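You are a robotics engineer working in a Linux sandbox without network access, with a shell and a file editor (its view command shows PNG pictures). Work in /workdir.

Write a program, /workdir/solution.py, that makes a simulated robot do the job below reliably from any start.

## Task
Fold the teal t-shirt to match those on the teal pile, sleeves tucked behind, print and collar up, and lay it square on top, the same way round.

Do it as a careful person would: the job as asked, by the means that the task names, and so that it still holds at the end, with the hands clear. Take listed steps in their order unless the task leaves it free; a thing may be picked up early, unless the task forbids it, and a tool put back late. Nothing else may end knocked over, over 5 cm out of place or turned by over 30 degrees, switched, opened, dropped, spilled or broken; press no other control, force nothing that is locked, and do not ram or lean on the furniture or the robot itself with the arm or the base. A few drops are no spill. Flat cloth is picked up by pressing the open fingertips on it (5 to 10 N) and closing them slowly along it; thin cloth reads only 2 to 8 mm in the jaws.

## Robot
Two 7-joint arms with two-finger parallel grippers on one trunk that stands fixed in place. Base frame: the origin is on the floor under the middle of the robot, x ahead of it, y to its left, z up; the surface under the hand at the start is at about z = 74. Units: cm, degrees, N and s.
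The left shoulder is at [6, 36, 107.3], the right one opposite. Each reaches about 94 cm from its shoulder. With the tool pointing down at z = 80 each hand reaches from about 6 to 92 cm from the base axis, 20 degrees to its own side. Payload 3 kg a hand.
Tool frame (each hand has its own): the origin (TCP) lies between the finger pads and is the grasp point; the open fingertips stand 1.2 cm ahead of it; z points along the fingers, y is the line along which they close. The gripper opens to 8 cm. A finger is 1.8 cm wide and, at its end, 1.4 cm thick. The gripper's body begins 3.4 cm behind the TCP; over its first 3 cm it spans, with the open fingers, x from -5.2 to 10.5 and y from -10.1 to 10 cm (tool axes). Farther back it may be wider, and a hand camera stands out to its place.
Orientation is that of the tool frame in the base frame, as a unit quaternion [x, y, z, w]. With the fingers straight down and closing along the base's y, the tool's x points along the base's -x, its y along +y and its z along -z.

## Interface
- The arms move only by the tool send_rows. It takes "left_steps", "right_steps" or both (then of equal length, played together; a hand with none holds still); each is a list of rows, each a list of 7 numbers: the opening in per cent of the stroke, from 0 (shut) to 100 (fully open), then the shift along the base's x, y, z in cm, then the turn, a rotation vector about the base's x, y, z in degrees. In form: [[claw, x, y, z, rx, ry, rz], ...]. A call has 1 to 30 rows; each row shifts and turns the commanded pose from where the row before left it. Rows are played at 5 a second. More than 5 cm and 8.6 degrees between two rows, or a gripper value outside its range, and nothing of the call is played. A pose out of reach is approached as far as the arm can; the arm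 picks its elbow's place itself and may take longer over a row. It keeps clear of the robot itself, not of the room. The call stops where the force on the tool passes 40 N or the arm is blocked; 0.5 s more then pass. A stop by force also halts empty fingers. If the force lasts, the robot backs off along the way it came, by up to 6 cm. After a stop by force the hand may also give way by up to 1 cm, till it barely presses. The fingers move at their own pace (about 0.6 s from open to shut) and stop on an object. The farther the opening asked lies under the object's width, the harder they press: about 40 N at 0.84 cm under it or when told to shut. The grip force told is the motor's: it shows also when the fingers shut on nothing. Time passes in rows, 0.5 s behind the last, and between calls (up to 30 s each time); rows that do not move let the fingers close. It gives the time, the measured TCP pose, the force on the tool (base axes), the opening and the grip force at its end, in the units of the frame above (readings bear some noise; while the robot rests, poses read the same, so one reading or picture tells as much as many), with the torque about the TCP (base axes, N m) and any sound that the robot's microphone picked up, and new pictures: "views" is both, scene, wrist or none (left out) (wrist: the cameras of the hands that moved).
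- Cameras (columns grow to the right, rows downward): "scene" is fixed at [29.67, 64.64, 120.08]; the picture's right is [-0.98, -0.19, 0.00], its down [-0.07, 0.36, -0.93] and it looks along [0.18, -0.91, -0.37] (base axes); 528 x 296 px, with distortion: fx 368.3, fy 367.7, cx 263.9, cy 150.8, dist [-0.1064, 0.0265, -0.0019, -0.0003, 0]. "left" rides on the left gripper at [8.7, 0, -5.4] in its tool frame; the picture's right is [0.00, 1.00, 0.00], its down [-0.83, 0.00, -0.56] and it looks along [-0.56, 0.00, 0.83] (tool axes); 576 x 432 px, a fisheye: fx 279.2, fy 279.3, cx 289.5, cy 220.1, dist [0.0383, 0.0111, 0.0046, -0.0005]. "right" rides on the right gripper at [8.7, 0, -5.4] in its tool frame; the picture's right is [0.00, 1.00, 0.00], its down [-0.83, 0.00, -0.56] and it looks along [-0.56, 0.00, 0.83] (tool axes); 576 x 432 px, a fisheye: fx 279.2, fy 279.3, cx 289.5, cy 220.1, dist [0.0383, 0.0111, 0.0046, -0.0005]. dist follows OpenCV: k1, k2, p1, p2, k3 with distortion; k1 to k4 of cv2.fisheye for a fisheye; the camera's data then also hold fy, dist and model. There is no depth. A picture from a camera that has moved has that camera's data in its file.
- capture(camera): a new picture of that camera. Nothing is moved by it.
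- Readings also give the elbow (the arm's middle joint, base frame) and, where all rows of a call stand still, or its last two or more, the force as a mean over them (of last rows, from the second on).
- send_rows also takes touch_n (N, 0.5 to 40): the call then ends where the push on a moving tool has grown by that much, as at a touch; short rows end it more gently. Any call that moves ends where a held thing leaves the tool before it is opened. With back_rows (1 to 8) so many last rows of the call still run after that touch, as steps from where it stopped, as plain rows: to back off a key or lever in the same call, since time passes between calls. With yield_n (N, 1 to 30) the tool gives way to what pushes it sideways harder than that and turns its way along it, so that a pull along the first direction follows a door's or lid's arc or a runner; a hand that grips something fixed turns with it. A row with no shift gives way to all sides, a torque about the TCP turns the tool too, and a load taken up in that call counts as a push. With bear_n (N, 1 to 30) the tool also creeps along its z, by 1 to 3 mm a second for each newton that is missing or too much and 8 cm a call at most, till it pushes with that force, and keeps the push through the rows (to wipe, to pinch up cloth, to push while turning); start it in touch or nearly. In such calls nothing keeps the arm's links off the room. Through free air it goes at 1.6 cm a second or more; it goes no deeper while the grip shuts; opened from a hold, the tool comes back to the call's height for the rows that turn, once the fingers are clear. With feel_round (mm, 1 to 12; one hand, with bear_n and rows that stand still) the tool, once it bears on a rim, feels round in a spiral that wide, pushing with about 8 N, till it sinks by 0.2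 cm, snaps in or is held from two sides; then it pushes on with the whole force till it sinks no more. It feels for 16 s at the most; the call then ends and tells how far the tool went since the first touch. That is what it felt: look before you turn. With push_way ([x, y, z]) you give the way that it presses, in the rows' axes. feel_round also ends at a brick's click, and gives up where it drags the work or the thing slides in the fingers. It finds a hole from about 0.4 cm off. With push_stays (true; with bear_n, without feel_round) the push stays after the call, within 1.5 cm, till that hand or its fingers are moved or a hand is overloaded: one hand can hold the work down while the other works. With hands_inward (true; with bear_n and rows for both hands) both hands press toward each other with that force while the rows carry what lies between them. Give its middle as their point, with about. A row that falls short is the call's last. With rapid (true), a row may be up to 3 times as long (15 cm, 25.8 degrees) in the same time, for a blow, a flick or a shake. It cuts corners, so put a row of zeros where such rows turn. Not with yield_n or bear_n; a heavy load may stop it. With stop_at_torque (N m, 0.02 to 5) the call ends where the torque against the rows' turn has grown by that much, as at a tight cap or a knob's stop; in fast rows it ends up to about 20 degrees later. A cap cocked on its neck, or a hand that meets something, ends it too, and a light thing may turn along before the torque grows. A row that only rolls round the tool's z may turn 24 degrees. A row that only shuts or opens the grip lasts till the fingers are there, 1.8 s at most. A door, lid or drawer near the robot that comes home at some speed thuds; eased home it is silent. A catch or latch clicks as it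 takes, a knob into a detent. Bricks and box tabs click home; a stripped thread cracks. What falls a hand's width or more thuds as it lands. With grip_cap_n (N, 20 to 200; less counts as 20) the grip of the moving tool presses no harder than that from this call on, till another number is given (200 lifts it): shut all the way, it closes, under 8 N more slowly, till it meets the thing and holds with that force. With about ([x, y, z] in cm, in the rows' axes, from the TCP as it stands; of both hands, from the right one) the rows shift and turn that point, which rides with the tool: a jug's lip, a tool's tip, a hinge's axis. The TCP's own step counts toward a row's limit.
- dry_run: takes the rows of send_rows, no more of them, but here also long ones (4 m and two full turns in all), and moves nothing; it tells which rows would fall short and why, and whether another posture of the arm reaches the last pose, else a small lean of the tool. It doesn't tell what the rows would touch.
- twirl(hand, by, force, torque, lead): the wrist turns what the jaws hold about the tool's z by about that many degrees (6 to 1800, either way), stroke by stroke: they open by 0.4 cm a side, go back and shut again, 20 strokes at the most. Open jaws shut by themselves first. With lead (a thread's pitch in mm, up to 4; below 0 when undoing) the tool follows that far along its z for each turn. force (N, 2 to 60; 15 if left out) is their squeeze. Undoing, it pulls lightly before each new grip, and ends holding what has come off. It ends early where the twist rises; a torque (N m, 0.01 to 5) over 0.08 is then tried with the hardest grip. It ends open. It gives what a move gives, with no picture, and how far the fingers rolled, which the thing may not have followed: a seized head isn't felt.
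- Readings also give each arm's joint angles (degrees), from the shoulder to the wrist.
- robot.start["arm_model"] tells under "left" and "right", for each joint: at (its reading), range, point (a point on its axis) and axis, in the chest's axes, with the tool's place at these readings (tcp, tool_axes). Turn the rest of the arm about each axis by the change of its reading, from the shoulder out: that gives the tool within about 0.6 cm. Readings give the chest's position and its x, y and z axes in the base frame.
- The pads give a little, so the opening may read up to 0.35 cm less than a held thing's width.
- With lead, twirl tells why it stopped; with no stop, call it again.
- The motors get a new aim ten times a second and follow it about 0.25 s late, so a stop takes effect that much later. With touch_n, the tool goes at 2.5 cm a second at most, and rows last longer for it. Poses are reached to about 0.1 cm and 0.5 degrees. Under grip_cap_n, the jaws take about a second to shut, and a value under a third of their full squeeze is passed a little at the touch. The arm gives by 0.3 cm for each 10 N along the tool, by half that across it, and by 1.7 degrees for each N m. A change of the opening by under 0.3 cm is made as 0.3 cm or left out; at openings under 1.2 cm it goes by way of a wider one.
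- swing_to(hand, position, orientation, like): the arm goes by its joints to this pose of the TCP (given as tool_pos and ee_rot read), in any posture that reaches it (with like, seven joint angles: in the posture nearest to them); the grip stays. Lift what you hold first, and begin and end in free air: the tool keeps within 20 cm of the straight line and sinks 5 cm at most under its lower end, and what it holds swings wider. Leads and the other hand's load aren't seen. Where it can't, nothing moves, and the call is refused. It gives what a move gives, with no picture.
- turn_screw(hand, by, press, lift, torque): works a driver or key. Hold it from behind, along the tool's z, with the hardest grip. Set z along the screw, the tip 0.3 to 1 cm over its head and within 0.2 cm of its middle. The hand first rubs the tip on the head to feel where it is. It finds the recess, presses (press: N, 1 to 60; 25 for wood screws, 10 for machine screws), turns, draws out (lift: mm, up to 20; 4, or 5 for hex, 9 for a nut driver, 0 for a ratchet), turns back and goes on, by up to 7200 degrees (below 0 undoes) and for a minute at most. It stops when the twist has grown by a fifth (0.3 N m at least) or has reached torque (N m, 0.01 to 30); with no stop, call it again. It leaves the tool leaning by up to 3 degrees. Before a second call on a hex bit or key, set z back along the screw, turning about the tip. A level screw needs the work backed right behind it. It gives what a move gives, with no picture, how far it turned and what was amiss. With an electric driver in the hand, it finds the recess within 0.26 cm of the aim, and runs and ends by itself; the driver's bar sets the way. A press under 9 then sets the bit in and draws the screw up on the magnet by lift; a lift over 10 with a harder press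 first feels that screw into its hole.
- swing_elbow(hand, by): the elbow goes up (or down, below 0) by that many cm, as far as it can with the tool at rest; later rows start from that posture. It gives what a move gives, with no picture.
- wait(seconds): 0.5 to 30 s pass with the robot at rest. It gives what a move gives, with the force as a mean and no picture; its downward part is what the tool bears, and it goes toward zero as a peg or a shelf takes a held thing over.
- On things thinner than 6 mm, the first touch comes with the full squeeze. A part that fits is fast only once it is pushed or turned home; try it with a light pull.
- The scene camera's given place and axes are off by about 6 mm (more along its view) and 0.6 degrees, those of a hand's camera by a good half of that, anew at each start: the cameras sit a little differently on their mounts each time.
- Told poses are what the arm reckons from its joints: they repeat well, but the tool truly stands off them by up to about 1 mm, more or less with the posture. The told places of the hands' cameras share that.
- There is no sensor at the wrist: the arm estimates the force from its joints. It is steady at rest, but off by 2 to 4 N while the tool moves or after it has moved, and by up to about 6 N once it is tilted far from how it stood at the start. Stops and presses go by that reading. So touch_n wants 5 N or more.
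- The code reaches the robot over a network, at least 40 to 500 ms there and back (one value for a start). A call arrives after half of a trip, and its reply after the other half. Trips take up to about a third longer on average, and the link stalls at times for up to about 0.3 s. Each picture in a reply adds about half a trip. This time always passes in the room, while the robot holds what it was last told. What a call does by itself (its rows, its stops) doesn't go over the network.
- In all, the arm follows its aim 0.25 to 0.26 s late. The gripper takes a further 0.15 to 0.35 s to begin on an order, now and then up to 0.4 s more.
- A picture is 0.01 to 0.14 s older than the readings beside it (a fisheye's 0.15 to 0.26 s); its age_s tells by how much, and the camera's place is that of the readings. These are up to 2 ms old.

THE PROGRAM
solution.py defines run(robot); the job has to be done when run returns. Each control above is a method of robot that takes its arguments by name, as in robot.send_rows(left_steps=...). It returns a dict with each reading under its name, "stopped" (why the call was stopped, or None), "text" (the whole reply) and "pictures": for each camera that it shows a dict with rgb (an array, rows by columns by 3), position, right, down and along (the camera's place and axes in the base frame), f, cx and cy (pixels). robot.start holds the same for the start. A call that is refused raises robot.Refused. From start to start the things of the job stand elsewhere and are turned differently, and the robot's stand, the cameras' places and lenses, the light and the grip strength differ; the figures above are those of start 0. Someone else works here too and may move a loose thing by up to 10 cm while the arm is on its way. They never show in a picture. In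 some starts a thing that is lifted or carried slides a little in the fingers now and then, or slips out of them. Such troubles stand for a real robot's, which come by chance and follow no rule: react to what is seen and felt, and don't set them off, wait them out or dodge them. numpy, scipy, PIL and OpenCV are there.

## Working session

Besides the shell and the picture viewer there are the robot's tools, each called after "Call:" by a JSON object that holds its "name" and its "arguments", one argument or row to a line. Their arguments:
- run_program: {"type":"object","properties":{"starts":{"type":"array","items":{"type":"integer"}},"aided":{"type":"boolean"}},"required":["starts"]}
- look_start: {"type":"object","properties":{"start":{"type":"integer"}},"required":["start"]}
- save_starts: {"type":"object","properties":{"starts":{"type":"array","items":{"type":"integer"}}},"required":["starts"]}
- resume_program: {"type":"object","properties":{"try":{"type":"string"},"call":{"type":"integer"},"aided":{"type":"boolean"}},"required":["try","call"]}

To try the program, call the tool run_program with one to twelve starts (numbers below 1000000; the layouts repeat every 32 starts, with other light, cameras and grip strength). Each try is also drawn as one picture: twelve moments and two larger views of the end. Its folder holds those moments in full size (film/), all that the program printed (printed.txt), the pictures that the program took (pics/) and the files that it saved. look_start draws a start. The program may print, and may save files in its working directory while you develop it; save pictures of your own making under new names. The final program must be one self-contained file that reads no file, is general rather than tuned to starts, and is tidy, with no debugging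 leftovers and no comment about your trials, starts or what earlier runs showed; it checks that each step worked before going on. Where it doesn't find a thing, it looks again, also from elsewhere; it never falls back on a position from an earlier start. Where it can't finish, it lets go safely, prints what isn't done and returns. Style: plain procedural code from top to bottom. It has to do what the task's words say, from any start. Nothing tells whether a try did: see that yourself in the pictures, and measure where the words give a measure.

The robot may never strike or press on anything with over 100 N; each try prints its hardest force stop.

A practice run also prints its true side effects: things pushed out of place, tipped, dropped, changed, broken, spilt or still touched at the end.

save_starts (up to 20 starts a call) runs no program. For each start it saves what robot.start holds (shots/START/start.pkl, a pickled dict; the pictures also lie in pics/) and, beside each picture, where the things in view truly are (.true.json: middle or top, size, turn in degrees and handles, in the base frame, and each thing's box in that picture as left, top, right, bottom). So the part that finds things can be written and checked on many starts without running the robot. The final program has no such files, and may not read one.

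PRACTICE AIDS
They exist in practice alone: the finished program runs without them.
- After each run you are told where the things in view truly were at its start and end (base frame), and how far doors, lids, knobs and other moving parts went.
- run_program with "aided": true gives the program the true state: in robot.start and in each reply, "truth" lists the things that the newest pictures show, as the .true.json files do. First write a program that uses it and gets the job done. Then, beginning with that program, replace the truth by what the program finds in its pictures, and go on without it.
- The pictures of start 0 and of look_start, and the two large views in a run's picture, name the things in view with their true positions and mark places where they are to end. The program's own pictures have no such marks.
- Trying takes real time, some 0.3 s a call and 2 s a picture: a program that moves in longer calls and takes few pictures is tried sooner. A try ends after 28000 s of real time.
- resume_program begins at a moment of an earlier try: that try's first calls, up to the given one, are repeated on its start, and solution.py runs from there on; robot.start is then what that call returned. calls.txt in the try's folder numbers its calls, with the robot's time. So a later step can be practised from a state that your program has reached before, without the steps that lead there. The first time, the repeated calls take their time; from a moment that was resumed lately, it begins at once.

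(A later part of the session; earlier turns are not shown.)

```bash
cd /workdir/dev; wc -l main.py; cat main.py
```

```text
680 main.py
"""Folds the teal t-shirt like those on the teal pile and lays it on top.

The shirt lies print down. Its sides are folded in and its hem is folded up to the shoulders.
The packet is turned round on the table, lifted by its crease and laid over the pile from the
far edge to the near one, which brings the print and the collar up.

A pose is [x, y, z of the fingertips, yaw, pitch, roll, opening], in cm and degrees.
A frame lies on a garment: u runs from its hem or crease towards the collar, v to the left.
"""
from contextlib import suppress

import cv2
import numpy as np
from scipy.spatial import cKDTree
from scipy.spatial.transform import Rotation

TABLE = 74.0
FINGERTIP = 1.2
HANDS = ('left', 'right')
SIDE = {'left': 1, 'right': -1}
DOWN = Rotation.from_quat([0, 1, 0, 0])
LOOKOUT = {'left': np.array([46., 12, 119, 0, 15, 0, 8]), 'right': np.array([46., -32, 116, 0, 15, 0, 8])}
SPAN = (21.8, 70.6)
CELL = 0.15
GRID = np.stack(np.meshgrid(np.arange(8, 100, CELL), np.arange(-76, 52, CELL)), -1)
V = dict(force=10, un=2.2, du=-0.5, near=(3., 0.6, 0.3), far=(3., 0.3, 0.3), fn=0.1, ff=0.7, k=0.85, zn=0.9, zf=1.5, roll=19, open=2.0, sweep=2.0, maxroll=6,
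         hin=2.1, hyaw=80, hp=32, hem=(3.5, 0.7, 0.5), hc=0.8, hz=2.6, hk=0.75, hopen=2.5, hsweep=1.0, hroll=0, tf=9, short=4.3,
         fp=6, views='wrist', gx=66, lp=-18, rp=15, cin=2.3, behind=0.15, start=-0.6, gap=0.3, cstep=0.8, overlap=2.0, more=-0.3, su=9, sz=0.6, sdown=0.3, cend=0.3, over=1.0, cz=1.9, copen=2.6, csweep=2.8, croll=0)

readings = {}
aim = {}


class Trouble(Exception):
    """A step did not work."""


# ---------------------------------------------------------------- moving

def attitude(pose):
    return Rotation.from_euler('ZYX', pose[3:6], degrees=True) * DOWN


def tcp(pose):
    return pose[:3] - attitude(pose).apply([0, 0, FINGERTIP])


def changed(pose, shift=(0, 0, 0), opening=None):
    return np.r_[pose[:3] + shift, pose[3:6], pose[6] if opening is None else opening]


def note(reply):
    """Keeps the readings of a reply and the poses that they give."""
    readings.update(reply)
    for hand in HANDS:
        turn = Rotation.from_quat(readings[hand + '_ee_rot'])
        angles = (turn * DOWN.inv()).as_euler('ZYX', degrees=True)
        old = aim.get(hand, LOOKOUT[hand])
        angles[0] = old[3] + (angles[0] - old[3] + 180) % 360 - 180
        aim[hand] = np.r_[readings[hand + '_tool_pos'] + turn.apply([0, 0, FINGERTIP]), angles, old[6]]
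    if reply.get('stopped'):
        raise Trouble(reply['stopped'])
    return reply.get('pictures')


def play(robot, paths, views=None, **options):
    """Sends one row for each pose of the hands' paths. For pictures the hands first come to rest."""
    paths = {hand: path + path[-1:] * (3 if views else 0) for hand, path in paths.items()}
    count = len(next(iter(paths.values())))
    for first in range(0, count, 30):
        for hand, path in paths.items():
            rows = options[hand + '_steps'] = []
            for pose in path[first:first + 30]:
                turn = (attitude(pose) * attitude(aim[hand]).inv()).as_rotvec(degrees=True)
                rows.append(np.r_[np.clip(pose[6] * 12.5, 0, 100), tcp(pose) - tcp(aim[hand]), turn].tolist())
                aim[hand] = pose
        if views and first + 30 >= count:
            options['views'] = views
        goals = dict(aim)
        pictures = note(robot.send_rows(**options))
        for hand in paths:
            if np.linalg.norm((aim[hand] - goals[hand])[:2 if 'bear_n' in options else 3]) > 2:
                raise Trouble('the %s hand fell short of its goal' % hand)
    return pictures


def move(robot, plans, step=4.0, views=None):
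    """Takes the hands together through their lists of poses, along straight lines."""
    paths = {hand: [aim[hand]] for hand in plans}
    for goals in zip(*plans.values()):
        legs = [(path, path[-1], goal) for path, goal in zip(paths.values(), goals)]
        count = 1 + int(max(max(np.linalg.norm(tcp(b) - tcp(a)) / step, np.linalg.norm((b - a)[3:6]) / 7) for _, a, b in legs))
        for path, a, b in legs:
            path += [changed(a + (b - a) * k / count, opening=b[6]) for k in range(1, count + 1)]
    return play(robot, {hand: path[1:] for hand, path in paths.items()}, views)


def take_posture(robot, hand, pose, joints):
    reply = robot.swing_to(hand=hand, position=tcp(pose).tolist(), orientation=attitude(pose).as_quat().tolist(), like=joints)
    aim[hand] = pose
    note(reply)


def withdraw(robot, *hands):
    """Takes the hands from free air to their lookouts, with the elbows upright again."""
    for hand in hands:
        take_posture(robot, hand, LOOKOUT[hand], [8, -12, 4, 115, 0, 92, 12])


def arc(start, end, rise, count):
    """Half an ellipse from one pose to another; a rise of 1 makes it a half circle."""
    path = []
    for t in np.linspace(0, np.pi, count + 1)[1:]:
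        pose = start + (end - start) * (1 - np.cos(t)) / 2
        pose[2] = start[2] + (end - start)[2] * t / np.pi + rise * np.linalg.norm((end - start)[:2]) / 2 * np.sin(t)
        path.append(pose)
    return path


def stretch(hand, pose):
    """The distance from shoulder to wrist that a pose needs."""
    along = attitude(pose).apply([0, 0, 1])
    d = tcp(pose) - 20.7 * along - [6, 36 * SIDE[hand], 107.3]
    return np.hypot(d @ along, np.linalg.norm(np.cross(d, along)) - 8.8)


def within_reach(hand, pose, *leans):
    """Changes the pose by steps of those leans (yaw, pitch, roll) till the arm can take it."""
    steps = [sign * np.r_[0, 0, 0, lean, 0] for lean in leans for sign in (1, -1)]
    for _ in range(30):
        if stretch(hand, pose) > SPAN[1]:
            pose = min((pose + step for step in steps), key=lambda p: stretch(hand, p))
    return pose


# ---------------------------------------------------------------- seeing

def axes(angle):
    c, s = np.cos(np.radians(angle)), np.sin(np.radians(angle))
    return np.array([[c, s], [-s, c]])


def way(frame, u, v):
    return np.r_[np.array([u, v]) @ axes(frame['angle']), 0]


def at(frame, u, v, z):
    return np.r_[frame['origin'], z] + way(frame, u, v)


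def middle(frame, z=0):
    return at(frame, frame['length'] / 2, 0, z)


def local(frame, points):
    return (points[..., :2] - frame['origin']) @ axes(frame['angle']).T


def cells(points):
    return np.round((points[..., :2] - GRID[0, 0]) / CELL).astype(np.int32)


def inside(outline):
    return cv2.fillPoly(np.zeros(GRID.shape[:2], np.uint8), [cells(outline)], 1) > 0


def top_view(picture, z, grid=GRID):
    """What a hand's camera shows at the grid's points on the level z."""
    d = np.dstack([grid, np.full(grid.shape[:2], z)]) - picture['position']
    x, y = d @ picture['right'], d @ picture['down']
    r = np.hypot(x, y) + 1e-9
    t = np.arctan2(r, d @ picture['along'])
    scale = t * np.polyval([*picture['dist'][::-1], 1], t * t) / r
    columns, rows = picture['cx'] + picture['f'] * x * scale, picture['cy'] + picture['fy'] * y * scale
    smooth = cv2.GaussianBlur(picture['rgb'].astype(np.float32), (0, 0), 0.7)
    return cv2.remap(smooth, columns.astype(np.float32), rows.astype(np.float32), cv2.INTER_LINEAR)


def tealness(image):
    cool = (image[..., 1] + image[..., 2]) / 2
    return (cool - image[..., 0]) / (cool + image[..., 0] + 8)


def teal_outlines(picture, z):
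    """The outlines of the teal things that are large enough to be shirts, the largest first."""
    image = top_view(picture, z)
    teal = tealness(image)
    green = (image[..., 1] - image[..., 2]) / (image[..., 1] + image[..., 2] + 8)
    cloth, wood = teal > 0.18, teal < -0.08
    if not cloth.any() or not wood.any():
        return []
    mask = (teal > 0.55 * np.median(teal[cloth]) + 0.45 * np.median(teal[wood])) & (green < np.median(green[cloth]) + 0.1)
    mask = cv2.morphologyEx(mask.astype(np.uint8), cv2.MORPH_OPEN, np.ones((3, 3), np.uint8))
    contours = cv2.findContours(mask, cv2.RETR_EXTERNAL, cv2.CHAIN_APPROX_NONE)[0]
    outlines = [GRID[c[:, 0, 1], c[:, 0, 0]].astype(np.float32) for c in contours]
    return sorted((o for o in outlines if cv2.contourArea(o) > 100), key=cv2.contourArea, reverse=True)


def fit_frame(outline, angle, part=(0.1, 0.8), share=0.5):
    """Fits a frame to an outline's sides over that part of its length; u runs along the
    right side for a share of 0, along the left one for 1."""
    points = GRID[inside(outline)]
    weights = np.array([share, 1 - share])
    for _ in range(4):
        p = points @ axes(angle).T
        u = p[:, 0].min() + np.ptp(p[:, 0]) * np.linspace(*part, 24)
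        cuts = [p[abs(p[:, 0] - a) < CELL, 1] for a in u]
        sides = np.array([[cut.max(), cut.min()] for cut in cuts])
        slopes = np.median(sides[8:] - sides[:-8], axis=0) / (u[8] - u[0])
        angle += np.degrees(np.arctan(slopes @ weights))
    left, right = np.median(sides, axis=0)
    start = np.median([p[abs(p[:, 1] - v) < CELL, 0].min() for v in right + (left - right) * np.linspace(0.1, 0.9, 17)])
    origin = np.array([start, weights @ [left, right]]) @ axes(angle)
    return dict(origin=origin, angle=angle, width=left - right, length=p[:, 0].max() - start, outline=outline)


def shirt_angle(outline):
    """An open shirt is symmetric, and its sleeves lie nearer to the collar than to the hem."""
    p = outline[::4] - GRID[inside(outline)].mean(0)
    tree = cKDTree(p)
    angle = min(range(180), key=lambda a: tree.query((p @ axes(a).T * [1, -1]) @ axes(a))[0].mean())
    p = p @ axes(angle).T
    return angle if p[np.argmax(abs(p[:, 1])), 0] > 0 else angle - 180


def box_angle(outline, guess):
    return guess + (cv2.minAreaRect(outline)[2] - guess + 45) % 90 - 45


def side_at(frame, u, side):
    p = local(frame, frame['outline'])
    return side * np.max(side * p[abs(p[:, 0] - u) < 0.5, 1])


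def find_walls(picture):
    """Where the wood ends: x at the wall behind the table, y at the wall to its right."""
    teal = tealness(top_view(picture, TABLE))
    xs, ys = GRID[0, :, 0], GRID[:, 0, 1]
    ahead = abs(ys - picture['position'][1]) < 12
    wood = teal < 0.7 * np.percentile(teal[ahead][:, (xs > 45) & (xs < 75)], 15)
    back = xs[wood[ahead].mean(0) > 0.4].max()
    return back, ys[wood[:, (xs > back - 22) & (xs < back - 8)].mean(1) > 0.5].min()


def tealness_over(picture, frame, z, us, vs):
    """The tealness on the level z over those ranges of a frame, in steps of 0.2 cm."""
    patch = np.dstack(np.meshgrid(np.arange(*us, 0.2), np.arange(*vs, 0.2)))
    return tealness(top_view(picture, z, frame['origin'] + patch @ axes(frame['angle'])))


def print_offset(picture, pile, z, first, last):
    """How far a print on the level z lies from where the pile's print was seen."""
    known = tealness_over(pile['picture'], pile, pile['top'], (first, last), (-8, 8))
    seen = tealness_over(picture, pile, z, (first - 5, last + 5), (-13, 13))
    _, best, _, place = cv2.minMaxLoc(cv2.matchTemplate(seen, known, cv2.TM_CCOEFF_NORMED))
    return abs(np.array(place) * 0.2 - 5).max() if best > 0.6 else np.inf


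def offset_seen(picture, outline, point):
    """How far the cloth round a point of its outline lies from there; None if it is gone."""
    half, search = 40, 20
    i, j = cells(point)
    clear_of_fingers = dict(picture, rgb=picture['rgb'][:int(picture['cy']) + 70])
    teal = tealness(top_view(clear_of_fingers, point[2], GRID[j - half:j + half + 1, i - half:i + half + 1]))
    seen = (teal > 0.15).astype(np.float32) - (teal < -0.05)
    expected = np.pad(inside(outline), search)[j - half:j + half + 2 * search + 1, i - half:i + half + 2 * search + 1]
    score = cv2.matchTemplate(expected.astype(np.float32) * 2 - 1, seen, cv2.TM_CCORR) / (abs(seen).sum() + 1)
    _, best, _, place = cv2.minMaxLoc(score - 0.0004 * np.hypot(*np.mgrid[-search:search + 1, -search:search + 1]))
    shift = search - np.array(place)
    return np.r_[shift * CELL, 0] if best > 0.82 and abs(shift).max() < search else None


def look_at_shirt(robot, z, last=None):
    """The outline of the shirt: the one nearest to where it was last, or the largest."""
    for shift in ([0, 0, 0], [-4, -8, 4], [4, 10, 4]):
        outlines = teal_outlines(move(robot, {'left': [changed(LOOKOUT['left'], shift)]}, views='wrist')['left'], z)
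        if last is not None:
            outlines = sorted(outlines, key=lambda o: np.linalg.norm(o.mean(0) - last[:2]))
        if outlines and cv2.contourArea(outlines[0]) > 280 and (last is None or np.linalg.norm(outlines[0].mean(0) - last[:2]) < 25):
            return outlines[0]
    raise Trouble('the shirt is not to be seen')


def look_at_pile(robot, point, wall, top):
    """Looks from straight above the pile; gives its frame, with the picture."""
    for shift in ([0, 0, 0], [0, 4, 8], [6, 8, 12]):
        above = np.r_[point[0] + 6, max(point[1], wall + 13), top + 30, 0, 22, 0, 8]
        picture = move(robot, {'right': [changed(above, shift)]}, views='wrist')['right']
        for outline in sorted(teal_outlines(picture, top - 0.8), key=lambda o: o[:, 1].mean())[:1]:
            hull = cv2.convexHull(outline)[:, 0]
            if 280 < cv2.contourArea(hull) < 900:
                return dict(fit_frame(hull, box_angle(hull, 0)), picture=picture)
    raise Trouble('the pile is not to be seen')


def pile_height(pile, aside):
    """The level on which a picture from aside agrees best with the pile's own about the print."""
    def agreement(z):
        return np.corrcoef([tealness_over(p, pile, z, (2, pile['length'] - 4), (-6, 6)).ravel() for p in (pile['picture'], aside)])[0, 1]
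    return max(np.arange(TABLE + 1, TABLE + 14, 0.2), key=agreement)


def survey(robot):
    """Finds the walls and the pile, with its height."""
    first = move(robot, {hand: [LOOKOUT[hand]] for hand in HANDS}, views='wrist')['right']
    back, wall = find_walls(first)
    outlines = teal_outlines(first, TABLE + 3)
    point = min((o.mean(0) for o in outlines), key=lambda p: p[1], default=LOOKOUT['right'])
    pile = look_at_pile(robot, point, wall, TABLE + 4)
    aside = move(robot, {'right': [changed(aim['right'], [0, 14, 0])]}, views='wrist')['right']
    top = pile_height(pile, aside) + 0.7
    move(robot, {'right': [LOOKOUT['right']]})
    return dict(pile, top=top, back=back, wall=wall)


# ---------------------------------------------------------------- holding cloth

def holds(hand):
    return 0.08 < readings[hand + '_grip_width'] < 2


def pinch(robot, poses, outward, steps):
    """Presses the open fingertips down and draws the outer one to the inner one. The hand
    rolls so that the outer finger stays lower by the cloth's step."""
    move(robot, {hand: [changed(pose, [0, 0, 2.5]), changed(pose, [0, 0, 0.7])] for hand, pose in poses.items()}, step=2)
    paths = {}
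    for hand, pose in poses.items():
        paths[hand] = [aim[hand]] * 7
        for done in np.minimum(np.arange(1, 8) / 5, 1):
            row = changed(aim[hand], -closing_line(pose[3], outward) * (pose[6] / 2 - 0.15) * done, pose[6] * (1 - done))
< truncated lines 333-404 >
...ose, onward, opening, sweep):
    """Opens a little and strokes the upright end of the cloth over with the trailing finger."""
    stations = [(0, 0), (0.3, 0), (0.6, 0), (0.3 + sweep / 2, 0), (sweep, 0), (sweep + 0.1, 1), (sweep + 0.2, 2), (sweep + 0.3, 3)]
    return [changed(pose, onward * s + [0, 0, z], opening) for s, z in stations]


# ---------------------------------------------------------------- the steps

def overhang(frame, side, line):
    """For each hand, the point (u, v) of the side's edge that it has to fold over v = line."""
    far, near = HANDS[::side]
    p = local(frame, frame['outline'])
    upper = p[p[:, 0] > frame['length'] * 0.55]
    tip = upper[np.argmax(side * upper[:, 1])]
    edges = {near: (V['un'], side_at(frame, V['un'], side)), far: (tip[0] + V['du'], tip[1])}
    return {hand: edge for hand, edge in edges.items() if side * (edge[1] - line) > 2.2}


def fold_side(robot, frame, side, line, edges):
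    """Folds a side over v = line: one hand takes the hem's corner, the other the sleeve's tip."""
    near = HANDS[::side][1]
    outward = way(frame, 0, side)
    spots = {hand: (at(frame, *edge, TABLE + 0.3), frame['angle'], 0, *V['near' if hand == near else 'far']) for hand, edge in edges.items()}
    offsets = grasp(robot, frame['outline'], spots, outward)
    paths = {}
    for hand in edges:
        slack, height, roll = (V['fn'], V['zn'], 0) if hand == near else (V['ff'], V['zf'] + 0.4 * (side < 0), side * V['roll'])
        end = changed(aim[hand], way(frame, 0, 2 * (line + side * slack - local(frame, aim[hand][:3] - offsets[hand])[1])) + [0, 0, height])
        end[3:6] = frame['angle'], V['fp'] * (hand != near), roll
        end[3:6] = within_reach(hand, changed(end, -outward * (V['sweep'] + 0.3)), (0, 0, 1))[3:6]
        paths[hand] = arc(aim[hand], end, V['k'], 20) + release_path(end, -outward, V['open'], V['sweep'])
    play(robot, paths)
    plans = {}
    for hand in edges:
        if hand == near:
            plans[hand] = [changed(aim[hand], -outward * 6), changed(aim[hand], [2, 0, 2] - outward * 14), LOOKOUT[hand]]
        else:
            up = changed(aim[hand], [0, 0, 8])
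            plans[hand] = [up, np.r_[up[:3] + [-4, 0, 14] + outward * 30, frame['angle'], 0, 0, 8], LOOKOUT[hand]]
    move(robot, plans)


def fold_sides(robot, pile):
    """Folds both sides in, each measured from the opposite edge. Gives the strip's frame."""
    outline = look_at_shirt(robot, TABLE + 0.3)
    frame = fit_frame(outline, shirt_angle(outline), (0.05, 0.48))
    width = pile['width'] + 0.3
    for side, part, line in ((1, (0.05, 0.48), (frame['width'] + width) / 2), (-1, (0.1, 0.8), -width)):
        for _ in range(5):
            frame = fit_frame(outline, frame['angle'], part, share=(1 - side) / 2)
            edges = overhang(frame, side, line)
            if not edges:
                break
            attempt(robot, fold_side, frame, side, line, edges)
            outline = look_at_shirt(robot, TABLE + 0.5, outline.mean(0))
        else:
            raise Trouble('a side of the shirt does not stay folded')
    return fit_frame(outline, frame['angle'])


def fold_hem(robot, strip, pile):
    """Lays the hem on the shoulders; the hands lean apart so that the arms have room."""
    ahead = way(strip, 1, 0)
    left, right = side_at(strip, 2.5, 1), side_at(strip, 2.5, -1)
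    half = max(7.1, (left - right) / 2 - V['hin'])
    spots = {hand: (at(strip, 0, (left + right) / 2 + SIDE[hand] * half, TABLE + 0.6), V['hyaw'] * SIDE[hand], V['hp'], *V['hem']) for hand in HANDS}
    for hand, (point, yaw, pitch, opening, _, _) in spots.items():
        take_posture(robot, hand, np.r_[point + way(strip, 10, 7 * SIDE[hand]) + [0, 0, 11], yaw, pitch, 0, opening], [45, 20, 0, 145, 90, 20, 15])
    offsets = grasp(robot, strip['outline'], spots, -ahead)
    crease = (strip['length'] - V['short']) / 2
    travel = {hand: 2 * (crease - local(strip, aim[hand][:3] - offsets[hand])[0]) for hand in HANDS}
    tow = at(strip, strip['length'], 0, 0)[0] + 11 - pile['back']
    if tow > 0:
        move(robot, {hand: [changed(aim[hand], [0, 0, 1]), changed(aim[hand], [0, 0, 1] - ahead * tow)] for hand in HANDS}, step=1.2)
    paths = {}
    for hand in HANDS:
        end = changed(aim[hand], ahead * travel[hand])
        end[2], end[5] = TABLE + V['hz'], -SIDE[hand] * V['hroll']
        end[3:6] = within_reach(hand, changed(end, ahead * (V['hsweep'] + 0.3)), (0, 0, 1))[3:6]
        paths[hand] = arc(aim[hand], end, V['hk'], 28)
    play(robot, paths)
    move(robot, {hand: release_path(aim[hand], ahead, V['hopen'], V['hsweep']) for hand in HANDS}, step=1.2)
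    move(robot, {hand: [changed(aim[hand], [0, SIDE[hand], 6]), changed(aim[hand], [(55 - aim[hand][0]) / 2, 9 * SIDE[hand], 15])] for hand in HANDS})
    withdraw(robot, 'right', 'left')


def fold_in_half(robot, strip, pile):
    """Gives the packet's frame, with its origin on the crease."""
    for _ in range(4):
        attempt(robot, fold_hem, strip, pile)
        frame = fit_frame(look_at_shirt(robot, TABLE + 1.2, at(strip, 0.65 * strip['length'], 0, 0)), strip['angle'])
        if frame['length'] < pile['length'] + 6:
            return frame
        if frame['length'] < strip['length'] - 5:
            break
        strip = frame
    raise Trouble('the hem does not lie on the shoulders')


def turn_packet(robot, packet, goal):
    """Presses the open fingertips on the packet and twists it to the goal, with its crease far."""
    start = np.r_[at(packet, packet['length'] * 0.45, 0, TABLE + 1.6), packet['angle'] + 180, 0, 0, 8]
    move(robot, {'left': [changed(LOOKOUT['left'], [0, 18, 0])]})
    take_posture(robot, 'right', changed(start, [0, 0, 14]), [15, 20, 20, 130, 0, 30, 35 - start[3]])
    move(robot, {'right': [changed(start, [0, 0, 1])]})
    play(robot, {'right': [aim['right']] * 7}, bear_n=V['tf'])
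    start = aim['right']
    step = np.r_[goal - start[:2], 0, -start[3], 0, 0, 0]
    count = 3 + int(max(abs(step[3]) / 7.5, np.linalg.norm(step[:2]) / 0.8))
    play(robot, {'right': [start + step * k / count for k in range(1, count + 1)]}, bear_n=V['tf'])
    move(robot, {'right': [changed(aim['right'], [0, 0, 2]), changed(aim['right'], [0, 0, 14])]})
    withdraw(robot, 'right')


def look_at_packet(robot, last, angle):
    outline = look_at_shirt(robot, TABLE + 1.2, last)
    return fit_frame(outline, box_angle(outline, angle))


def turn_round(robot, packet, pile):
    """Gives the packet's frame once it lies beside the pile with its crease far."""
    goal = np.array([V['gx'], max(-6, middle(pile)[1] + 32)])
    for _ in range(4):
        if abs(packet['angle'] + 180) < 15 and np.linalg.norm(middle(packet)[:2] - goal) < 7:
            return packet
        if attempt(robot, turn_packet, packet, goal):
            packet = look_at_packet(robot, goal, -180)
        else:
            packet = look_at_packet(robot, middle(packet), packet['angle'])
    raise Trouble('the folded shirt does not turn round')


def shoulder_line(packet, half):
    """How far the packet reaches from its crease at that distance from its middle."""
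    p = local(packet, packet['outline'])
    return np.mean([p[abs(p[:, 1] - v) < 0.4, 0].max() for v in (-half, half)])


def take_corners(robot, packet, depth):
    """Takes shoulders and hem together at both corners, that far in from the shoulders' edge.
    Gives the poses of the grip and its measures."""
    half = max(6.9, packet['width'] / 2 - V['cin'])
    end = shoulder_line(packet, half)
    pitches = {'left': V['lp'], 'right': V['rp']}
    spots = {hand: (at(packet, end, -SIDE[hand] * half, TABLE + 0.9), packet['angle'] + 90, pitches[hand], depth + V['gap'], V['gap'], V['cstep']) for hand in HANDS}
    for hand, joints in (('left', [10, 30, 20, 120, 0, 30, -65]), ('right', [0, 30, 25, 120, 20, 30, 75])):
        point, yaw, pitch, opening, _, _ = spots[hand]
        take_posture(robot, hand, np.r_[point + [0, 7 * SIDE[hand], 11], yaw, pitch, 0, opening], joints)
    grasp(robot, packet['outline'], spots, way(packet, 1, 0))
    return dict(aim, half=half, end=end)


def over_table(packet, grip, *stations):
    """Plans for both hands through stations (towards the crease, up), measured from the grip."""
    return {hand: [changed(grip[hand], way(packet, -inward, 0) + [0, 0, z]) for inward, z in stations] for hand in HANDS}


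def put_back(robot, packet, grip, reason, *stations):
    """Lays the packet's open end down where it was taken, and gives the try up."""
    move(robot, over_table(packet, grip, *stations, (1, 3), (0, 1.2)), 2)
    play(robot, {hand: release_path(aim[hand], way(packet, 1, 0), V['copen'], V['csweep']) for hand in HANDS})
    raise Trouble(reason)


def lift_end(robot, packet, grip):
    """Lifts the open end a little and looks whether every layer has come along."""
    picture = move(robot, over_table(packet, grip, (0.3, 3), (2, 6), (5.5, 7.5)), 1.2, 'wrist')['left']
    beneath = tealness_over(picture, packet, TABLE + 0.5, (grip['end'] - 3.5, grip['end']), (-grip['half'], grip['half']))
    dbg('behind', [round(np.mean(part > 0.1), 2) for part in np.array_split(beneath, 3)])
    if np.mean(beneath > 0.1) > V['behind'] or not all(map(holds, HANDS)):
        put_back(robot, packet, grip, 'a layer of the shirt stayed on the table')


def over_pile(pile, half, u, z, roll):
    """Both hands' poses at u over the pile, leant so as to be within reach and off the wall."""
    left = np.r_[at(pile, u, half, z), pile['angle'] - 90, V['lp'], roll, 0]
    right = np.r_[at(pile, u, -half, z), pile['angle'] - 90, V['rp'], roll, 0]
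    room = right[1] - pile['wall'] - 6
    right[4] = np.clip(3 * (room - 3), 0, right[4])
    left[4] -= V['rp'] - right[4]
    if room < 4:
        right[3] = -90 + np.clip(pile['angle'], -max(0, 5 * room), max(0, 5 * room))
    left[1], right[1] = left[1] + max(0, -room), right[1] + max(0, -room)
    for _ in range(60):
        if stretch('right', right) < SPAN[0] and right[5] > -25:
            right[5] -= 1
        if stretch('left', left) > SPAN[1] and left[5] < 25:
            left[4:6] += (-1, 0) if left[4] > -40 else (0, 1)
    left[1] += 1.3 * max(0, stretch('left', left) - SPAN[1] - 0.8)
    return {'left': left, 'right': right}


def laying_line(pile, half, u, z):
    """The pile's frame, swung to the left as far as the left hand needs to reach u."""
    for angle in range(20):
        line = dict(pile, angle=pile['angle'] + angle)
        line['origin'] = (at(pile, 5, 0, 0) - way(line, 5, 0))[:2]
        if stretch('left', over_pile(line, half, u, z, 0)['left']) < SPAN[1] + 0.3:
            break
    return line


def lay_packet(robot, packet, pile, depth):
    """Lifts the packet till it hangs, sets its crease on the pile's near edge and draws the
    collar to the far edge. If it had to be laid askew, the right hand draws it square."""
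    grip = take_corners(robot, packet, depth)
    lift_end(robot, packet, grip)
    half, hanging = grip['half'], grip['end'] - depth
    first, high = V['start'], pile['top'] + hanging
    last, low = first + hanging + V['cend'], pile['top'] + V['cz']
    line = laying_line(pile, half, last + 1, low)

    def plans(frame, stations, hands=HANDS, opening=0):
        return {hand: [changed(over_pile(frame, half, *station)[hand], opening=opening) for station in stations] for hand in hands}

    raised = (9, high + 4 - grip['left'][2])
    move(robot, over_table(packet, grip, raised), 1.8)
    picture = move(robot, plans(line, [(first - 1, high + 4, -10)]), 2, 'wrist')['left']
    if not all(map(holds, HANDS)) or print_offset(picture, pile, pile['top'], 5, pile['length'] + 2) > 2:
        put_back(robot, packet, grip, 'the shirt has slipped or the pile has moved', raised, (hanging - 2, hanging))
    slope = np.linspace([first, high, -10], [last - 2, low + 1.5, 0], 5)
    move(robot, plans(line, [*slope, (last, low, 0)]), 1.3)
    stroke = [(pose[0], pose[2], 0) for pose in release_path(np.r_[last, 0, low, 0, 0, 0, 0], np.array([1, 0, 0]), 0, depth + V['more'])]
    for hands, frame in [(HANDS, pile)] if line['angle'] == pile['angle'] else [(['left'], line), (['right'], pile)]:
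        move(robot, plans(frame, stroke[:1], hands), 0.6)
        move(robot, plans(frame, stroke, hands, V['copen']), 1.2)
        move(robot, {hand: [changed(aim[hand], [-3, 2, 8], 8), changed(aim[hand], [-6, 14 + 6 * SIDE[hand], 16], 8)] for hand in hands})
    withdraw(robot, 'left', 'right')


def put_on_pile(robot, packet, strip, pile):
    for overlap in (V['overlap'], V['overlap'] + 1, V['overlap'] + 2):
        packet = turn_round(robot, packet, pile)
        pile.update(look_at_pile(robot, middle(pile), pile['wall'], pile['top']))
        hem_short = max(1.8, 2 * packet['length'] - strip['length'])
        if attempt(robot, lay_packet, packet, pile, min(7.5, hem_short + overlap)):
            return
        packet = look_at_packet(robot, middle(packet), packet['angle'])
        if abs(packet['length'] - pile['length']) > 5 or packet['width'] > pile['width'] + 5:
            raise Trouble('the folded shirt has come undone')
    raise Trouble('the folded shirt cannot be carried to the pile')


def smooth(robot, pile):
    """Feels for the shirt's top with the open fingertips and strokes it lightly towards the collar."""
    start = np.r_[at(pile, V['su'], 0, pile['top'] + 3), pile['angle'], 0, 0, 8]
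    move(robot, {'right': [changed(start, [0, 0, 8]), start]})
    play(robot, {'right': [start] * 9}, bear_n=5)
    dbg('felt', round(aim['right'][2], 2))
    start = changed(aim['right'], [0, 0, V['sz']])
    end = changed(start, way(pile, pile['length'] + 2 - V['su'], 0) + [0, 0, -V['sdown']])
    move(robot, {'right': [start, start, end, changed(end, [0, 0, 3])]}, 1.0)
    move(robot, {'right': [changed(end, [0, 0, 12])]})


def check_pile(robot, pile):
    """The print has to show above the old one, and the pile must have kept its outline."""
    now = look_at_pile(robot, middle(pile), pile['wall'], pile['top'] + 1.5)
    if print_offset(now['picture'], pile, pile['top'] + 1.2, 3, pile['length'] - 4) > 2.5:
        raise Trouble('the print does not lie square on top')
    if max(now['width'] - pile['width'], now['length'] - pile['length']) > 3.5:
        raise Trouble('the shirt sticks out over the pile')


def run(robot):
    note(robot.start)
    try:
        pile = survey(robot)
        strip = fold_sides(robot, pile)
        packet = fold_in_half(robot, strip, pile)
        put_on_pile(robot, packet, strip, pile)
        smooth(robot, pile)
        check_pile(robot, pile)
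    except (Trouble, robot.Refused) as trouble:
        print('Not done, the shirt does not lie folded on the pile:', trouble)
        try:
            let_go(robot)
        except (Trouble, robot.Refused) as trouble:
            print('The hands could not be taken back:', trouble)
```

```bash
cd /workdir/dev; cat hook.py ids.py v.py; cat sm.sh; ls /workdir; ls /workdir/tries 2>/dev/null | tail -5; cat /tmp/t/t2.py
```

```text
import json, time, os
TAG = ['start']
class Logged:
    def __init__(self, robot):
        self._r = robot; self.start = robot.start; self.Refused = robot.Refused
        self.n = 0; self.t0 = time.time(); self.f = open('log.jsonl', 'w')
        self.put('start', {}, robot.start)
    def put(self, name, kw, r):
        d = {k: v for k, v in r.items() if k not in ('pictures', 'arm_model')}
        d.update(n=self.n, call=name, tag=TAG[0], wall=round(time.time() - self.t0), kw={k: v for k, v in kw.items() if 'steps' not in k})
        self.f.write(json.dumps(d, default=lambda o: np.asarray(o).tolist()) + '\n'); self.f.flush()
    def __getattr__(self, name):
        def call(**kw):
            r = getattr(self._r, name)(**kw); self.n += 1; self.put(name, kw, r)
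            for t in (r.get('truth') or []) if r.get('pictures') else []:
                if 'band' in str(t): open('truth.txt', 'a').write(json.dumps([self.n, TAG[0], t], default=lambda o: np.asarray(o).tolist()) + '\n')
            for c, p in (r.get('pictures') or {}).items():
                fn = 'p%03d_%s_%s' % (self.n, TAG[0], c)
                cv2.imwrite(fn + '.png', p['rgb'][:, :, ::-1])
                json.dump({k: v for k, v in p.items() if k != 'rgb'}, open(fn + '.json', 'w'), default=lambda o: np.asarray(o).tolist())
            return r
        return call
def dbg(*a):
    with open('dbg.txt', 'a') as f: print(TAG[0], *a, file=f)
def _fr(f): return ' '.join('%s=%s' % (k[:3], np.round(v, 1)) for k, v in f.items() if k != "picture" and np.size(v) < 4)
def _wrap(name, before=None, after=None):
    if name not in globals(): return
    f = globals()[name]
    def g(*a, **k):
        if before: before(*a, **k)
        r = f(*a, **k)
        if after: after(r, *a, **k)
        return r
    globals()[name] = g
def _tag(t):
    def b(*a, **k): TAG[0] = t
    return b
def _side(robot, frame, side, *a): TAG[0] = 'side1' if side > 0 else 'side2'
_wrap('fold_side', _side)
for _n, _t in (('fold_hem', 'half'), ('turn_packet', 'twist'), ('take_corners', 'lift'), ('laying_line', 'lay')): _wrap(_n, _tag(_t))
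_wrap('fit_frame', None, lambda r, *a, **k: dbg('frame', _fr(r)))
_wrap('survey', None, lambda r, *a, **k: dbg('survey', _fr(r)))
_wrap('offset_seen', None, lambda r, *a: dbg('offset', None if r is None else r[:2].round(1)))
_wrap('print_offset', None, lambda r, *a: dbg('print', round(r, 2)))
_wrap('laying_line', None, lambda r, p, *a: dbg('swing', r['angle'] - p['angle']))
_wrap('pinch', None, lambda r, robot, poses, *a: dbg('pinch', *['%s%.2f z%.2f' % (h[0], readings[h + '_grip_width'], aim[h][2]) for h in poses]))
def _views(tag):
    def look(robot, pile):
        TAG[0] = tag
        look_at_pile(robot, middle(pile), pile['wall'], pile['top'] + 1.5)
        p = np.r_[at(pile, 11, 17, 84), -90 + pile['angle'], -15, 0, 8]
        move(robot, {'right': [changed(LOOKOUT['right'], [0, -8, 0])]})
        move(robot, {'left': [changed(p, [0, 12, 14]), p]}, views='wrist')
        move(robot, {'left': [changed(p, [0, 12, 14]), LOOKOUT['left']]})
        TAG[0] = 'smooth'
    return look
_wrap('smooth', _views('laid'))
_wrap('check_pile', _views('done'))
_wrap('take_corners', lambda robot, p, depth: dbg('depth', round(depth, 1)))
_run = run
def run(robot):
    import faulthandler; faulthandler.dump_traceback_later(2100, exit=True, file=open('watchdog.txt', 'w'))
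    s = start_id(robot)
    if 'V' in globals(): V.update(VARIANTS.get(s, {})); dbg(VARIANTS.get(s, {}))
    (EXPERIMENT if 'EXPERIMENT' in globals() else _run)(Logged(robot))
IDS = {0: [50.99, 19.96], 1: [47.14, 21.16], 2: [51.46, 24.91], 3: [62.33, 23.11], 4: [45.14, 26.39], 5: [49.67, 20.78], 6: [59.9, 33.7], 7: [60.82, 22.28], 8: [58.38, 19.93], 9: [47.16, 25.26], 10: [60.87, 23.94], 11: [53.62, 24.35], 12: [49.44, 24.58], 13: [48.59, 20.89], 14: [63.77, 22.3], 15: [46.84, 27.31]}
def start_id(robot):
    p = robot.start['left_tool_pos']
    return min(IDS, key=lambda s: abs(IDS[s][0]-p[0])+abs(IDS[s][1]-p[1]))
VARIANTS = {}
for _s, _z in zip((2, 9, 4, 13), (0.2, 0.6, 1.0, 0.6)): VARIANTS[_s] = dict(cz=1.9, sz=_z)
for _s, _z in zip((15, 6, 0, 7), (0.2, 0.6, 1.0, 0.2)): VARIANTS[_s] = dict(cz=1.4, sz=_z)
for _s, _z in zip((11, 12, 1, 3), (0.2, 0.6, 1.0, 1.0)): VARIANTS[_s] = dict(cz=2.5, more=0.5, sz=_z)
r=$1; shift
for s in "$@"; do d=../runs/${r}_start$s; echo "== $s" $(grep -E "^twist frame" $d/dbg.txt | head -1 | grep -o "wid.*") $(grep -o "top=[0-9.]*" $d/dbg.txt) $(grep -E " (behind|swing|depth|felt)|^(lift|lay|smooth) (pinch|print)" $d/dbg.txt | sed -E 's/np.float64//g; s/^[a-z]* //; s/z7[0-9.]*//g; s/[][(),]//g; s/swing 0.0//; s/behind 0.0 0.0 0.0/ok/') $(python - $d <<'P'
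import sys,json
T=[json.loads(l) for l in open(sys.argv[1]+'/truth.txt')]
print('topz',[[t[2]['top_z'] for t in T if t[1]==k][-1:] for k in('laid','done')])
P
); done
dev
pics
runs
shots
solution.py
start0
import sys; sys.path[:0]=['/workdir','/workdir/dev']
import solution as S, numpy as np
import fake
r=fake.Fake(); r.wall=-59; S.note(r.rd())
pile=fake.rect([33,-37],0,21.5,18); pile.update(top=78.2,back=84,wall=-59,picture=0)
S.look_at_pile=lambda *a:dict(pile); S.print_offset=lambda *a:0; S.offset_seen=lambda *a:np.zeros(3); S.tealness_over=lambda *a:np.zeros((9,9))
p=fake.rect([76,-5],-180,22.7,18.6)
S.put_on_pile(r,p,dict(length=43.5),pile); S.smooth(r,pile); S.check_pile(r,pile); print('ok')
```

```bash
cd /workdir/dev; sed -n 325,412p main.py; cat res3.py; cat meas2.py; ls ../runs | tail -15
```

```text
    move(robot, {hand: [changed(pose, [0, 0, 2.5]), changed(pose, [0, 0, 0.7])] for hand, pose in poses.items()}, step=2)
    paths = {}
    for hand, pose in poses.items():
        paths[hand] = [aim[hand]] * 7
        for done in np.minimum(np.arange(1, 8) / 5, 1):
            row = changed(aim[hand], -closing_line(pose[3], outward) * (pose[6] / 2 - 0.15) * done, pose[6] * (1 - done))
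            row[5] += np.clip(roll_for(pose[3], outward, steps[hand], row[6]) - pose[5], -V['maxroll'] / 2, V['maxroll'] / 2)
            paths[hand].append(row)
    try:
        play(robot, paths, bear_n=V['force'], push_way=[0, 0, -1])
    except Trouble:
        play(robot, {hand: [changed(aim[hand], opening=0)] * 3 for hand in poses})


def closing_line(yaw, outward):
    """The way from the inner finger to the outer one."""
    line = np.r_[axes(yaw)[1], 0]
    return line * np.sign(line @ outward)


def roll_for(yaw, outward, step, opening):
    return -np.sign(outward[:2] @ axes(yaw)[1]) * np.degrees(step / (opening + 2.8))


def grasp(robot, outline, spots, outward):
    """Takes the cloth by its edge. A spot is the point on the edge, yaw and pitch, the opening,
    the gap between the edge and the outer finger, and the cloth's step. Gives the offsets at
    which a close look found the spots."""
    poses, hovers = {}, {}
    for hand, (point, yaw, pitch, opening, gap, step) in spots.items():
        pose = np.r_[point + closing_line(yaw, outward) * (gap - opening / 2), yaw, pitch, roll_for(yaw, outward, step, opening), opening]
        poses[hand] = within_reach(hand, pose, (2, 0, 0), (0, 1, 0))
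        hovers[hand] = changed(poses[hand], attitude(poses[hand]).apply([0, 0, -4.5]))
    pictures = move(robot, {hand: [changed(pose, [0, 0, 5]), pose] for hand, pose in hovers.items()}, views='wrist')
    offsets = {hand: offset_seen(pictures[hand], outline, spots[hand][0]) for hand in spots}
    if any(offset is None for offset in offsets.values()):
        raise Trouble('the shirt no longer lies where it was seen')
    if np.linalg.norm(np.ptp([pose[:2] for pose in poses.values()], axis=0)) < 20:
        offsets = dict.fromkeys(spots, np.mean(list(offsets.values()), axis=0))
    poses = {hand: changed(pose, offsets[hand]) for hand, pose in poses.items()}
    for inward in (0.0, 0.3, 0.8, 1.0):
        poses = {hand: changed(pose, -outward * inward, pose[6] + inward) for hand, pose in poses.items()}
        pinch(robot, poses, outward, {hand: spots[hand][5] for hand in poses})
        poses = {hand: pose for hand, pose in poses.items() if not holds(hand)}
        if not poses:
            return offsets
        move(robot, {hand: [changed(aim[hand], [0, 0, 2.5])] for hand in poses})
    raise Trouble('the cloth gives no hold')


def let_go(robot):
    """Lowers whatever is held, opens the hands and takes them back to their lookouts."""
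    holding = [hand for hand in HANDS if holds(hand) and aim[hand][6] == 0]
    if holding:
        drop = max(0, min(aim[hand][2] - TABLE - (12 if aim[hand][1] < -18 else 3) for hand in holding))
        with suppress(Trouble):
            move(robot, {hand: [changed(aim[hand], [0, 0, -drop])] for hand in holding}, step=2)
    play(robot, {hand: [changed(aim[hand], opening=max(3, aim[hand][6]))] * 3 for hand in HANDS})
    for hand in 2 * sorted(HANDS, key=lambda hand: -aim[hand][0]):
        with suppress(Trouble, robot.Refused):
            move(robot, {hand: [changed(aim[hand], [0, 0, max(0, TABLE + 14 - aim[hand][2])])]})
            withdraw(robot, hand)
    if any(np.linalg.norm((aim[hand] - LOOKOUT[hand])[:3]) > 2 for hand in HANDS):
        raise Trouble('the hands cannot go back')


def attempt(robot, step, *arguments):
    """Tells whether the step ran through; if not, the hands are empty and back at their lookouts."""
    try:
        step(robot, *arguments)
        return True
    except (Trouble, robot.Refused) as trouble:
        print('Looking again:', trouble)
        let_go(robot)
        return False


def release_path(pose, onward, opening, sweep):
    """Opens a little and strokes the upright end of the cloth over with the trailing finger."""
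    stations = [(0, 0), (0.3, 0), (0.6, 0), (0.3 + sweep / 2, 0), (sweep, 0), (sweep + 0.1, 1), (sweep + 0.2, 2), (sweep + 0.3, 3)]
    return [changed(pose, onward * s + [0, 0, z], opening) for s, z in stations]


# ---------------------------------------------------------------- the steps

def overhang(frame, side, line):
    """For each hand, the point (u, v) of the side's edge that it has to fold over v = line."""
    far, near = HANDS[::side]
# laid results, 6 a row
import sys,subprocess,cv2,numpy as np
run,st,S=sys.argv[1],sys.argv[2],sys.argv[3:]
rows=[]
for i in range(0,len(S),6):
    subprocess.run(['python','res.py',run,st]+S[i:i+6]); im=cv2.imread('/workdir/pics/m.png'); rows.append(np.pad(im,((0,0),(0,1920-im.shape[1]),(0,0))))
cv2.imwrite('/workdir/pics/m.png',np.vstack(rows))
import sys,json,numpy as np
def dims(T):
    c=np.array(T['corners'])[:,:2]; n=np.array(T['neck'][:2]); d=np.linalg.norm(c-n,axis=1); k=c[np.argsort(d)[2:]]; m=k.mean(0)
    v=(k[0]-k[1])/np.linalg.norm(k[0]-k[1]); u=np.array([v[1],-v[0]]); u*=np.sign((n-m)@u)
    h=(np.array(T['own_corners'])[:2,:2]-m)@u
    return 'neck %.1f far %.1f hem %.1f e %.1f w %.1f'%((n-m)@u,((c[np.argsort(d)[:2]]-m)@u).mean(),h.mean(),(n-m)@u-h.mean(),np.linalg.norm(k[0]-k[1]))
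run,tag=sys.argv[1:3]
for s in sys.argv[3:]:
    T=[json.loads(l) for l in open('../runs/%s_start%s/truth.txt'%(run,s))]
    print(s,dims([q[2] for q in T if q[1]=='twist'][0]),'|',dims([q[2] for q in T if q[1]==tag][-1]))
017_start6
017_start7
017_start9
018_start0
018_start1
018_start11
018_start12
018_start13
018_start15
018_start2
018_start3
018_start4
018_start6
018_start7
018_start9
```

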